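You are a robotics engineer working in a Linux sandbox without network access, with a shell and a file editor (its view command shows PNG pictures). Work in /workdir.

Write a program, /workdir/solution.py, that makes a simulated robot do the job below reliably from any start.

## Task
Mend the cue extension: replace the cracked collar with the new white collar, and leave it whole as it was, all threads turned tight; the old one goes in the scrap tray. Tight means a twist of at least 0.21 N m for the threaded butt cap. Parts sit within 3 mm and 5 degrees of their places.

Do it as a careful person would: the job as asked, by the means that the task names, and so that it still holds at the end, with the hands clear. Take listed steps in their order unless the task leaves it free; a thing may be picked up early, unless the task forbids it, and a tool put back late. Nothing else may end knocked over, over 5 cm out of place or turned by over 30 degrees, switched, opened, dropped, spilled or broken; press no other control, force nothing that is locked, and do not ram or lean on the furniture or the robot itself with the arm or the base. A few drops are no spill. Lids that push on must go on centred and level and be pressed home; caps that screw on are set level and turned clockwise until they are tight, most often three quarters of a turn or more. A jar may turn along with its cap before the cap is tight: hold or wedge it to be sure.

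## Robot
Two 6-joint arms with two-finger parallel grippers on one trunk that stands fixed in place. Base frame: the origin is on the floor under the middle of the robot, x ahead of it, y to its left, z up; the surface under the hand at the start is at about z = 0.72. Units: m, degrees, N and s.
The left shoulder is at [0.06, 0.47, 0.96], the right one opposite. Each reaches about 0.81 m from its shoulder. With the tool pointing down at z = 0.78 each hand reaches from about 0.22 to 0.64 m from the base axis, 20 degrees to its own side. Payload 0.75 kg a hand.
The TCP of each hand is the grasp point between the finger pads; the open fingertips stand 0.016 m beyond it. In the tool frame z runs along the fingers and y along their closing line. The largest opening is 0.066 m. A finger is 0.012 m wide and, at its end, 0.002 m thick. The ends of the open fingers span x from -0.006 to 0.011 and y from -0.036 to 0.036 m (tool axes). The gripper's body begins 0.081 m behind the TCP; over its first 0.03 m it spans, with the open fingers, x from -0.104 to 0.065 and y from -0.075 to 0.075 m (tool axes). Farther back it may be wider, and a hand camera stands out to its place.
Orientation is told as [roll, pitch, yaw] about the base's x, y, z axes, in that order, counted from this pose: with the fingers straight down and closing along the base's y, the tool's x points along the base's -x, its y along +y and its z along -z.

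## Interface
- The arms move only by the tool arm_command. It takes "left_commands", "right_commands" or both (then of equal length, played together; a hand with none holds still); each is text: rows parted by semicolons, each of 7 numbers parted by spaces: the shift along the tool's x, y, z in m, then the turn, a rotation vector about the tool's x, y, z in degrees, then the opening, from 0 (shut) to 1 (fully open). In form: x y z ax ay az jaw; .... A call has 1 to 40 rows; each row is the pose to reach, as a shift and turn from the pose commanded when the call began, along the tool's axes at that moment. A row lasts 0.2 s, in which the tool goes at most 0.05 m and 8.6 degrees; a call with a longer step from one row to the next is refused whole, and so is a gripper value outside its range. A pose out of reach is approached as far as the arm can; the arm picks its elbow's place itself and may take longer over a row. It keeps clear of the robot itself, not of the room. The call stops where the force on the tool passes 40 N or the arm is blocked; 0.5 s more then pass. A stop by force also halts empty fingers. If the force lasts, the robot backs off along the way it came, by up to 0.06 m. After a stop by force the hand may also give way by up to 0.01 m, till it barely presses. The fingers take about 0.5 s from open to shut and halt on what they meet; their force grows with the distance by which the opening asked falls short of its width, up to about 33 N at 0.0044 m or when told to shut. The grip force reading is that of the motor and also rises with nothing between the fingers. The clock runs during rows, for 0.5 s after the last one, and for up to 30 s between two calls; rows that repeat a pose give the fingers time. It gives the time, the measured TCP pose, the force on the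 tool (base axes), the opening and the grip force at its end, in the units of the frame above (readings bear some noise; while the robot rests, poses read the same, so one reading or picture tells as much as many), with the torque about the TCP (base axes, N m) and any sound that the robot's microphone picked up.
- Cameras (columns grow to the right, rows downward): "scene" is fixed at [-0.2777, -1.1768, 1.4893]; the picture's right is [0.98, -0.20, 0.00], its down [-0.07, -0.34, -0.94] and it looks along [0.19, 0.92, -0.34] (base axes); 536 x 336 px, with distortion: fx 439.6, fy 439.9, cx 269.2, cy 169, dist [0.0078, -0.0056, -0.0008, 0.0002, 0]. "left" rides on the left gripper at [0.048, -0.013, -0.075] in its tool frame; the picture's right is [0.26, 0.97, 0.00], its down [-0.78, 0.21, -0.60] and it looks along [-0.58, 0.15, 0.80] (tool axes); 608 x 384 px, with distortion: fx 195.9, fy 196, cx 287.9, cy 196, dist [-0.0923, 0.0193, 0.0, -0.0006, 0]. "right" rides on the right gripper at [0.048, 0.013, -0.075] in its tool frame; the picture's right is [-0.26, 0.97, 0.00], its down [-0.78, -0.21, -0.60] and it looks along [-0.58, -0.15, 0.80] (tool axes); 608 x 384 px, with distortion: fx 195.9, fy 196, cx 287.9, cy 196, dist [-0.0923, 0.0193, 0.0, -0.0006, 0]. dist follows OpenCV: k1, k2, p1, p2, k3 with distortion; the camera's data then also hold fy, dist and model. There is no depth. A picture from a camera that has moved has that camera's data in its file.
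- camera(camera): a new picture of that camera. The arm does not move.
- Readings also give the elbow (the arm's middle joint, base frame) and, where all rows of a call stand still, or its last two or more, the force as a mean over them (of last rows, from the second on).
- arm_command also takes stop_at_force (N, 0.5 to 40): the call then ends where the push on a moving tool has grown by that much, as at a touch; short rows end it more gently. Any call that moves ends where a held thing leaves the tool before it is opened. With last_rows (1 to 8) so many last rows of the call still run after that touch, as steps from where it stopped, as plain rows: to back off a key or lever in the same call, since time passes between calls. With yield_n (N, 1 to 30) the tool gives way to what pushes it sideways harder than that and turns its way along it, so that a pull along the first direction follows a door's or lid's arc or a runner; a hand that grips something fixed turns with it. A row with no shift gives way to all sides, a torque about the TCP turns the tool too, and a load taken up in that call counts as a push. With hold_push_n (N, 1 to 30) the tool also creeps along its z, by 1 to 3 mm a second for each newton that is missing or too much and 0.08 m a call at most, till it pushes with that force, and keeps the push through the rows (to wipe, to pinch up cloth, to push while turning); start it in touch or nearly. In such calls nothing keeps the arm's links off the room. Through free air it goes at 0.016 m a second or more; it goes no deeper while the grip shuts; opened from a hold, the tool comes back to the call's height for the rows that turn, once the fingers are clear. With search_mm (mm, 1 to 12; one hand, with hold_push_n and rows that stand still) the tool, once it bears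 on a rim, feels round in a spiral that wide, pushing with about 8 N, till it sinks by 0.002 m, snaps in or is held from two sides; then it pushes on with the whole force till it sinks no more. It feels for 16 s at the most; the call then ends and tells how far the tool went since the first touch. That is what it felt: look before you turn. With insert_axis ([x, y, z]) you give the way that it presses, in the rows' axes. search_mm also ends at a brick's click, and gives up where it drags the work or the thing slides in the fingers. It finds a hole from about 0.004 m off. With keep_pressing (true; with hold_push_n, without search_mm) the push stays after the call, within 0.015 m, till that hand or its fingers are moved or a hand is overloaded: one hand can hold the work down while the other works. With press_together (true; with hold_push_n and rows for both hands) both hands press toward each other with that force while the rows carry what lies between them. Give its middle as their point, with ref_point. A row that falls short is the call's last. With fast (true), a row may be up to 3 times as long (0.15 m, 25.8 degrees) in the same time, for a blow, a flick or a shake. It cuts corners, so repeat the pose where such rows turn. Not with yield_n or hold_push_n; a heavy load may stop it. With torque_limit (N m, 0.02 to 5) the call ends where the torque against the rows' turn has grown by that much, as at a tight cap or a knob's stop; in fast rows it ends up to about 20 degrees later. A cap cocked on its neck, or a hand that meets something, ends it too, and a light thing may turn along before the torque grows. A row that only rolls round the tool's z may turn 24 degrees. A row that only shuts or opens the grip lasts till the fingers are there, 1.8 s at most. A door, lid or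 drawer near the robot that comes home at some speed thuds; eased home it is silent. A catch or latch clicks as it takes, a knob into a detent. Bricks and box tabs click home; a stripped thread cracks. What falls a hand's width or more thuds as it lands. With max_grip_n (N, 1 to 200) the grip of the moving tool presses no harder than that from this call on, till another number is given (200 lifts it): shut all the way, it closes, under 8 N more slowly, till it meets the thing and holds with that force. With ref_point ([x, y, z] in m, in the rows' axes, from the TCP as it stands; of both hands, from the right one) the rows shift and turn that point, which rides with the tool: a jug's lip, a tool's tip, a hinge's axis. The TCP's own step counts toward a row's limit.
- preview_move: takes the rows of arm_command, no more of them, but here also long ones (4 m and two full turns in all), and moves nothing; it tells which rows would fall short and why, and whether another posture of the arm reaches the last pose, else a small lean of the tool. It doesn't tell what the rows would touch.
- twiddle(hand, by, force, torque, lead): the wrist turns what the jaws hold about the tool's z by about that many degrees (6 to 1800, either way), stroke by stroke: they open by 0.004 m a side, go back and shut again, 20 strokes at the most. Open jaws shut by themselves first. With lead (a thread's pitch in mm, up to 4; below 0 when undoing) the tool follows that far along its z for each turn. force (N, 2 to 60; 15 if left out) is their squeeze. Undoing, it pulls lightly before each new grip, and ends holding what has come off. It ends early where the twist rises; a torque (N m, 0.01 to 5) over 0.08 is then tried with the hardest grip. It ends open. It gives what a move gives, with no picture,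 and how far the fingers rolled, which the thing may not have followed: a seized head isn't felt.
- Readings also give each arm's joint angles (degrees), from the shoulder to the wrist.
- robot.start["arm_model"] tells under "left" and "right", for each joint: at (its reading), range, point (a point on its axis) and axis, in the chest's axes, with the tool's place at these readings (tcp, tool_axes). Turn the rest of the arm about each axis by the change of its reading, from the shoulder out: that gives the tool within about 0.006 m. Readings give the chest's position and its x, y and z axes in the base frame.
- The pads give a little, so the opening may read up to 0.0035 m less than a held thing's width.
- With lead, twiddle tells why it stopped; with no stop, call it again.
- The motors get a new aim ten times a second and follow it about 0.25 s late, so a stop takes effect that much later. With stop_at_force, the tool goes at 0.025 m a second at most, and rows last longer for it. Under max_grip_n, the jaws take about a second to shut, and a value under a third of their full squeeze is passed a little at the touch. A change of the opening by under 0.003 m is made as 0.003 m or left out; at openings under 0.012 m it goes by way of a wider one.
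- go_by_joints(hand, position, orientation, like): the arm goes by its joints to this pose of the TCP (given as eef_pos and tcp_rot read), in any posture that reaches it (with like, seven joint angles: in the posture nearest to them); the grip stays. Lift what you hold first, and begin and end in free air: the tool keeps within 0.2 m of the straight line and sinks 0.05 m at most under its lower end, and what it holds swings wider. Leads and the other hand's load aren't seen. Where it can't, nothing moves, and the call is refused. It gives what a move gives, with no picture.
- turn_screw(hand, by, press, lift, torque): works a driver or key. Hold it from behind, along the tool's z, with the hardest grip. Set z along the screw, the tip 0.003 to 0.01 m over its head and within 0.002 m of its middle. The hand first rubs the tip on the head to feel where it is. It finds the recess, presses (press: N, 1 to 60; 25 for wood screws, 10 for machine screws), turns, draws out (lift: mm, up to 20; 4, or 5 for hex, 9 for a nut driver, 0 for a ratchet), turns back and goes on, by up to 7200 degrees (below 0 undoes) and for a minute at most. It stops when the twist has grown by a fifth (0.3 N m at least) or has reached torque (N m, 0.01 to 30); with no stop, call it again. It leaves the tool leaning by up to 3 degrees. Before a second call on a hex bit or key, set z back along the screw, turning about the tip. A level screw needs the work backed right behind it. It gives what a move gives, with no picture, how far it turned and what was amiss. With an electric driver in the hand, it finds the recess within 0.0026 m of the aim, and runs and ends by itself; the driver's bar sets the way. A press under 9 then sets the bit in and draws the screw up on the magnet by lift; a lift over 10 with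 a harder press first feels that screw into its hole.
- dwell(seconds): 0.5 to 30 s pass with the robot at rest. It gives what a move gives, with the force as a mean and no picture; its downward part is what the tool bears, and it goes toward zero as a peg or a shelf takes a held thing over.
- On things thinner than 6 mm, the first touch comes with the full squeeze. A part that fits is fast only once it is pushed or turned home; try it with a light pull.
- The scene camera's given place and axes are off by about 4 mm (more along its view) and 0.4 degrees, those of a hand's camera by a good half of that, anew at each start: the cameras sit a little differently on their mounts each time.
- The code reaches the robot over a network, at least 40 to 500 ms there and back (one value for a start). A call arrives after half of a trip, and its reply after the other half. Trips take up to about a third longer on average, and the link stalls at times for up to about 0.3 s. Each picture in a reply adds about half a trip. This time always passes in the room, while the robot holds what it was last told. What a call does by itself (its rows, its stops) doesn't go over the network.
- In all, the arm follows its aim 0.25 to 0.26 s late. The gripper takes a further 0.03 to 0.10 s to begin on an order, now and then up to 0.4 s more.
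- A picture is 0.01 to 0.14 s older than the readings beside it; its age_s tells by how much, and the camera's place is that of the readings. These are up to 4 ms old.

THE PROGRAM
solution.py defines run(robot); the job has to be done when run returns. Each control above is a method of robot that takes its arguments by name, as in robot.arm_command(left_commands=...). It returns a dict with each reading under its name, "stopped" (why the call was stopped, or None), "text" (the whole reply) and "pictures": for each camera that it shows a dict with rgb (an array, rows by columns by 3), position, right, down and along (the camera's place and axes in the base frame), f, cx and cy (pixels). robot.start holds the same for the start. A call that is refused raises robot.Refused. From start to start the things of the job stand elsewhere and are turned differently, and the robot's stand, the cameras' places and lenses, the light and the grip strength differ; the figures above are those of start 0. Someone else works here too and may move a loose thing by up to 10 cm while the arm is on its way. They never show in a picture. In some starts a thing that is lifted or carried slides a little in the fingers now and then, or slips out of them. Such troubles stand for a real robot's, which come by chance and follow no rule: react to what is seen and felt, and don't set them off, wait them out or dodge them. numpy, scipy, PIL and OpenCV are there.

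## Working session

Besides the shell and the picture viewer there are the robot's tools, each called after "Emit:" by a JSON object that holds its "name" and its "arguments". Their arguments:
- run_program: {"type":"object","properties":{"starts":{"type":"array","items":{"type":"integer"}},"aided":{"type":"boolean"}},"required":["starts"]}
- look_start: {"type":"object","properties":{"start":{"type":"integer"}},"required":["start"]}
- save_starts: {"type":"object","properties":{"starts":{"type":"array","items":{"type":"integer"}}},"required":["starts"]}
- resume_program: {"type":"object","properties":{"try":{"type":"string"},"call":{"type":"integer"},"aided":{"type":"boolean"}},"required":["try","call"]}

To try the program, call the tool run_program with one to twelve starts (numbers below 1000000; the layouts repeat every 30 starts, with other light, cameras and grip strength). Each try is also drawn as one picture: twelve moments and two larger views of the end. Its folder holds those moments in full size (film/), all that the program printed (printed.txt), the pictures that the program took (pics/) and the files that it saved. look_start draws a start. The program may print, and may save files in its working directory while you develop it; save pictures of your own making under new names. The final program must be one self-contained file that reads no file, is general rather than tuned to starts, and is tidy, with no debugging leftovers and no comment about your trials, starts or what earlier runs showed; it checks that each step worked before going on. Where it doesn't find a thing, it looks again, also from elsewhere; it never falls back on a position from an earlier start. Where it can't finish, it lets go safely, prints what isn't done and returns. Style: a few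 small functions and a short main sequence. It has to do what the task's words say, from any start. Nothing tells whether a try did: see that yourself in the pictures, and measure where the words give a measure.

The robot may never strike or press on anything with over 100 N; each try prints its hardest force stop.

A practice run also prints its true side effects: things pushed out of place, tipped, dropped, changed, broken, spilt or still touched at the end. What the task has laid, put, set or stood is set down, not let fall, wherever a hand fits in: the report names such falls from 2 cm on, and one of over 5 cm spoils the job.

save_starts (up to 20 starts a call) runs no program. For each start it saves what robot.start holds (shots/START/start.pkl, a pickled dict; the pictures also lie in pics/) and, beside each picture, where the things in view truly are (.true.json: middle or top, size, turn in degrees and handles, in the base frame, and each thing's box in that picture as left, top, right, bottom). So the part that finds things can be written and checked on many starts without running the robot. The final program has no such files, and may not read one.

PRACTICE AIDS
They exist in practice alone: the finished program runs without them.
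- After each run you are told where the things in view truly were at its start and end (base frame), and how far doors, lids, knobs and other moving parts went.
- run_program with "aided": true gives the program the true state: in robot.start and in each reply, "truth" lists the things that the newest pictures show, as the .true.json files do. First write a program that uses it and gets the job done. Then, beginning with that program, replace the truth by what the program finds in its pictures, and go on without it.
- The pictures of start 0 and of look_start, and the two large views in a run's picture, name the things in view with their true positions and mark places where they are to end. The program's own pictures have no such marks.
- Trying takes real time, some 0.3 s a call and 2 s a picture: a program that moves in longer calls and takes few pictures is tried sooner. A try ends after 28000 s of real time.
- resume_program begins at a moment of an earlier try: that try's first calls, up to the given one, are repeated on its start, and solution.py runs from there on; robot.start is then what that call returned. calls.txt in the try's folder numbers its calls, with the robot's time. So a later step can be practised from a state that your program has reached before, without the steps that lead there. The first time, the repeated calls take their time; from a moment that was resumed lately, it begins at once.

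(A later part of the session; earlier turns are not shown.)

View /tmp/m2.png

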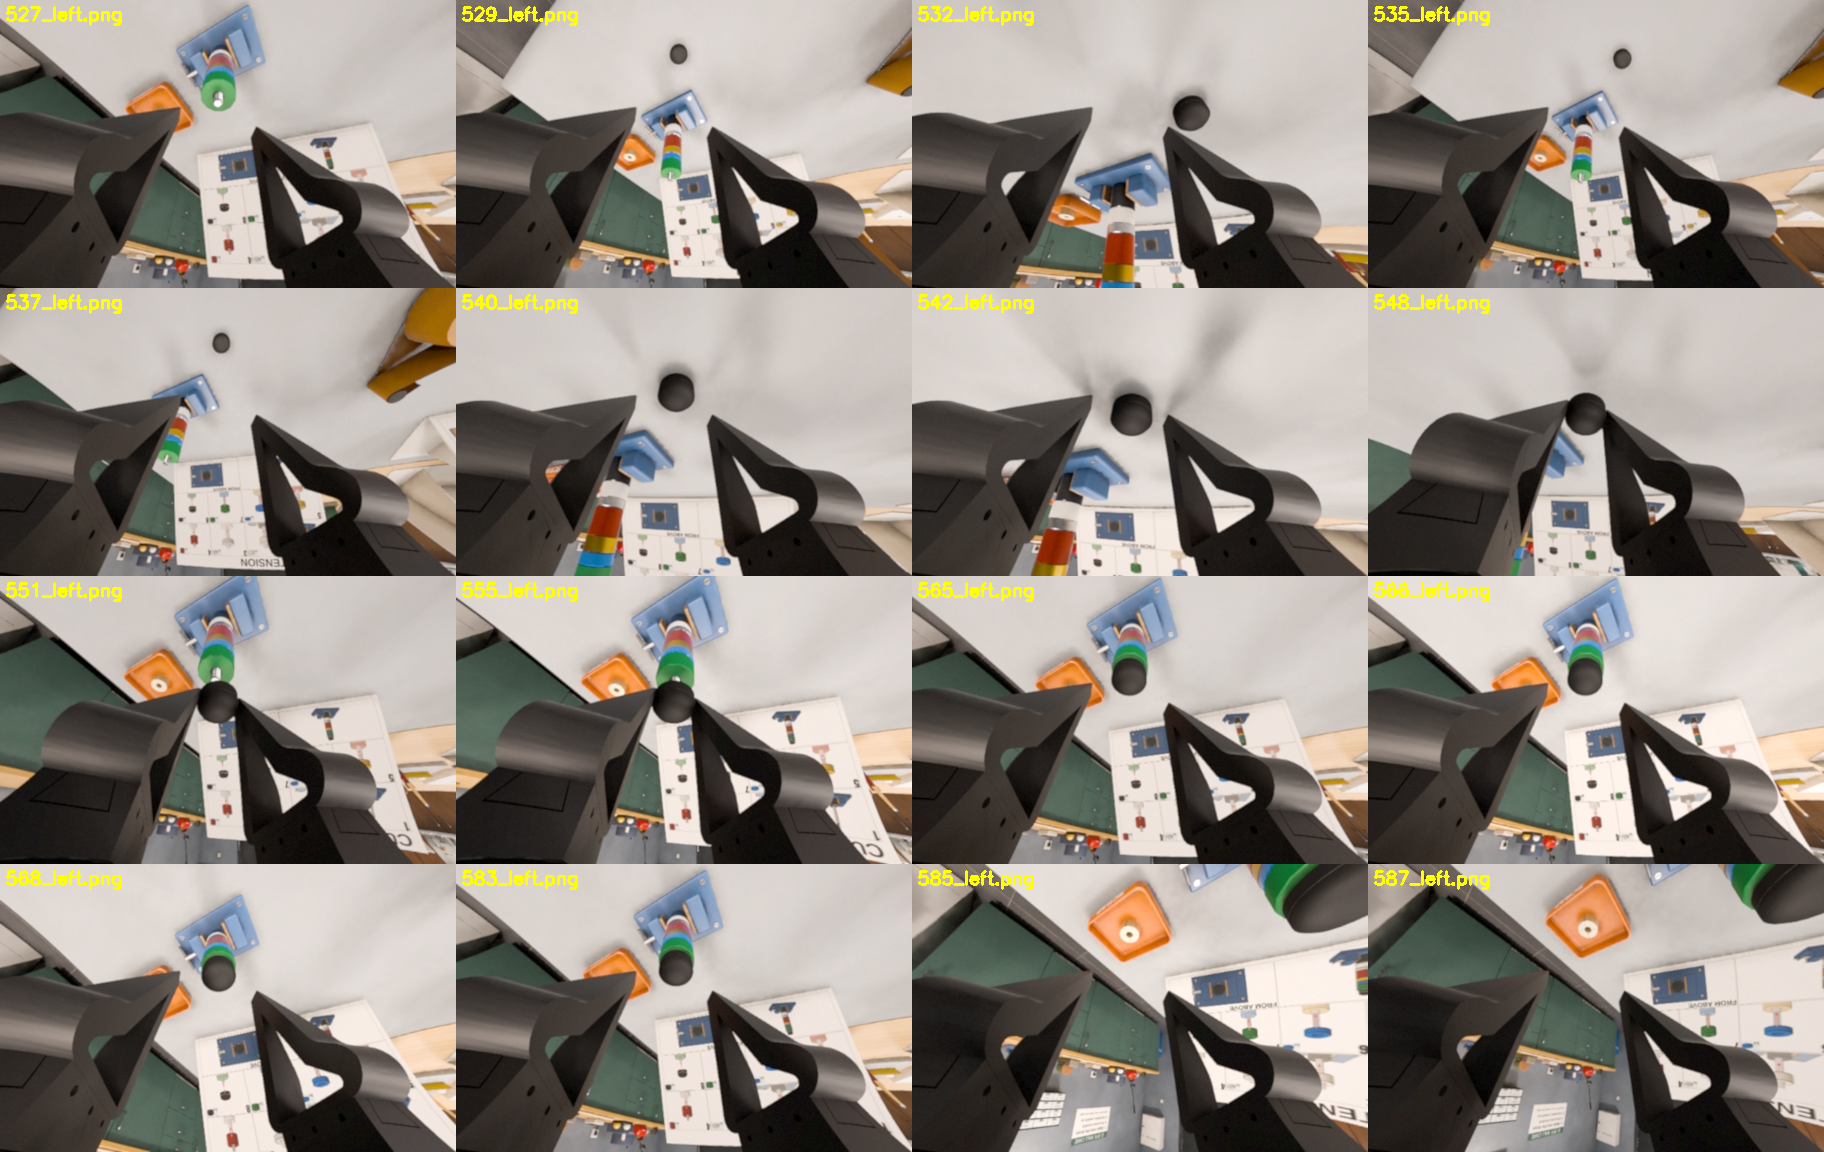

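View /workdir/runs/040_start12163/film.png

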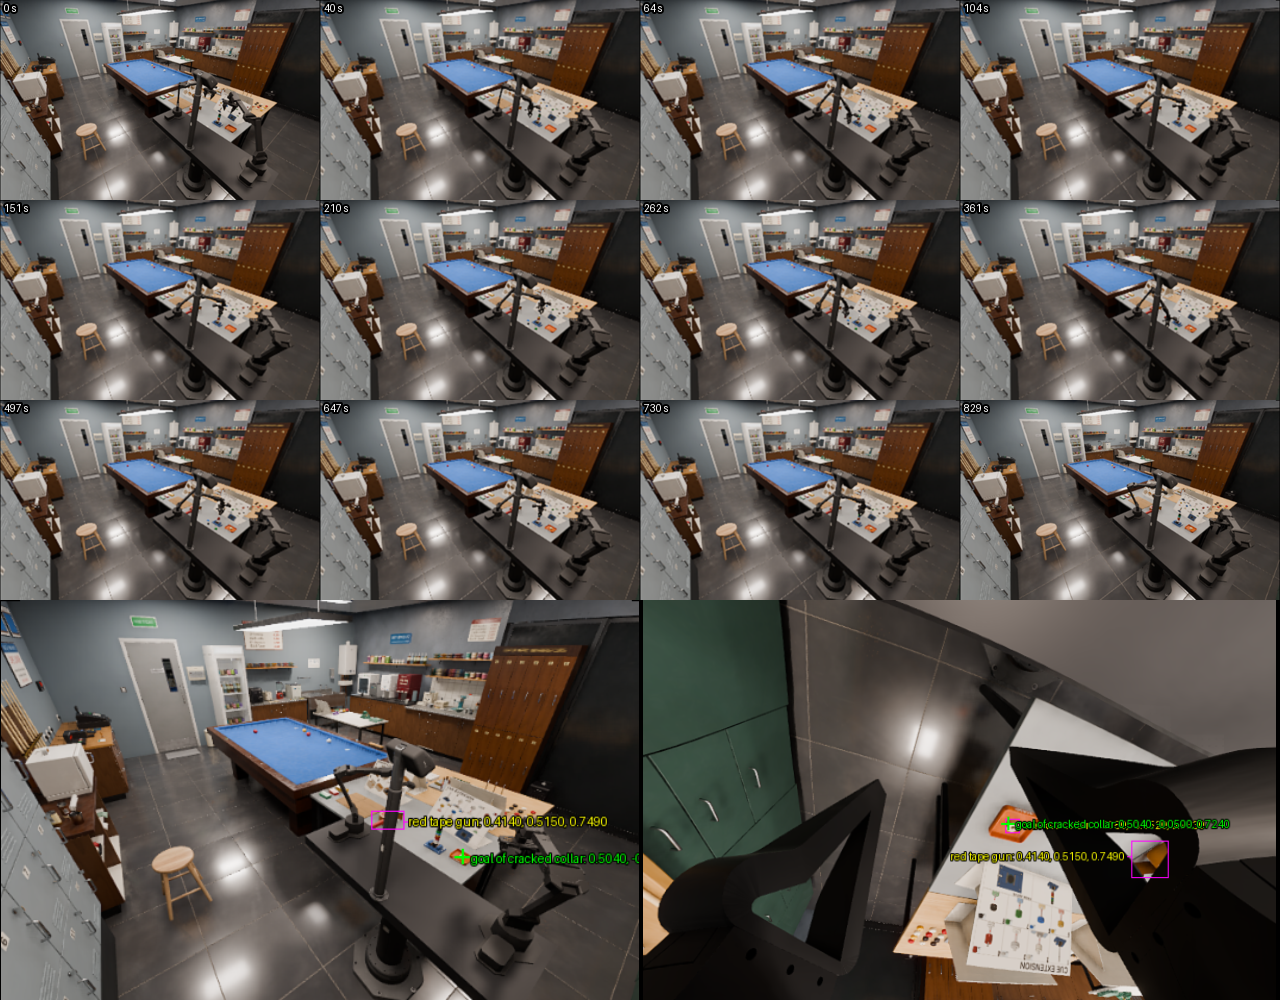

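```bash
cd /workdir; cmp solution.py runs/040_start12163/solution.py && echo same-as-tried; python3 -m py_compile solution.py && echo compiles; grep -nE '^(import|from) ' solution.py; echo ---; grep -nE 'open\(|imread|imwrite|pickle|json|truth|DEBUG|TODO|np\.(load|save)' solution.py; echo ---; grep -n 'print(' solution.py; echo ---; tail -45 solution.py
```

```text
same-as-tried
compiles
6:from typing import NamedTuple
8:import cv2
9:import numpy as np
10:from scipy.ndimage import gaussian_filter1d, map_coordinates
11:from scipy.spatial.transform import Rotation
---
617:    def open(self):
1027:            arm.open()
1051:        self.arm.open()
1122:        arm.open()
1134:            arm.open()
1187:            self.arm.open()
---
1234:                print("Trying again:", reason)
1243:                print("While clearing the hands:", trouble)
1258:        print("The cue extension is mended.")
1260:        print("Stopped: %s. Not done: %s." % (reason, "; ".join(step[0] for step in steps)))
---
            fasten()
        elif self.take(part):
            self.slide_on()
        else:
            self.park()
        return False

    def persist(self, step, *arguments):
        """Repeat a step until it sees that its work is done."""
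        reason = "the part does not stay where it is put"
        for _ in range(12):
            try:
                self.recover()
                if step(*arguments):
                    return
            except self.mishaps as mishap:
                reason = str(mishap)
                print("Trying again:", reason)
        raise GiveUp(reason)

    def finish(self):
        """Let go of anything still held and take the hands away."""
        for action in (self.recover, lambda: self.held and self.slide_on(), self.rest):
            try:
                action()
            except (GiveUp, *self.mishaps) as trouble:
                print("While clearing the hands:", trouble)


def run(robot):
    job = Job(robot)
    steps = [("find the things", job.survey)]
    steps += [("take off the " + part.name, job.take_off, part) for part in UPPER_PARTS]
    steps += [("scrap the cracked collar", job.scrap, OLD_COLLAR)]
    steps += [("put on the " + part.name, job.put_on, part)
              for part in (NEW_COLLAR, *reversed(UPPER_PARTS))]
    steps += [("see that the cracked collar is still in the tray", job.scrap, OLD_COLLAR)]
    try:
        while steps:
            job.persist(*steps[0][1:])
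            steps.pop(0)
        print("The cue extension is mended.")
    except GiveUp as reason:
        print("Stopped: %s. Not done: %s." % (reason, "; ".join(step[0] for step in steps)))
    job.finish()
```

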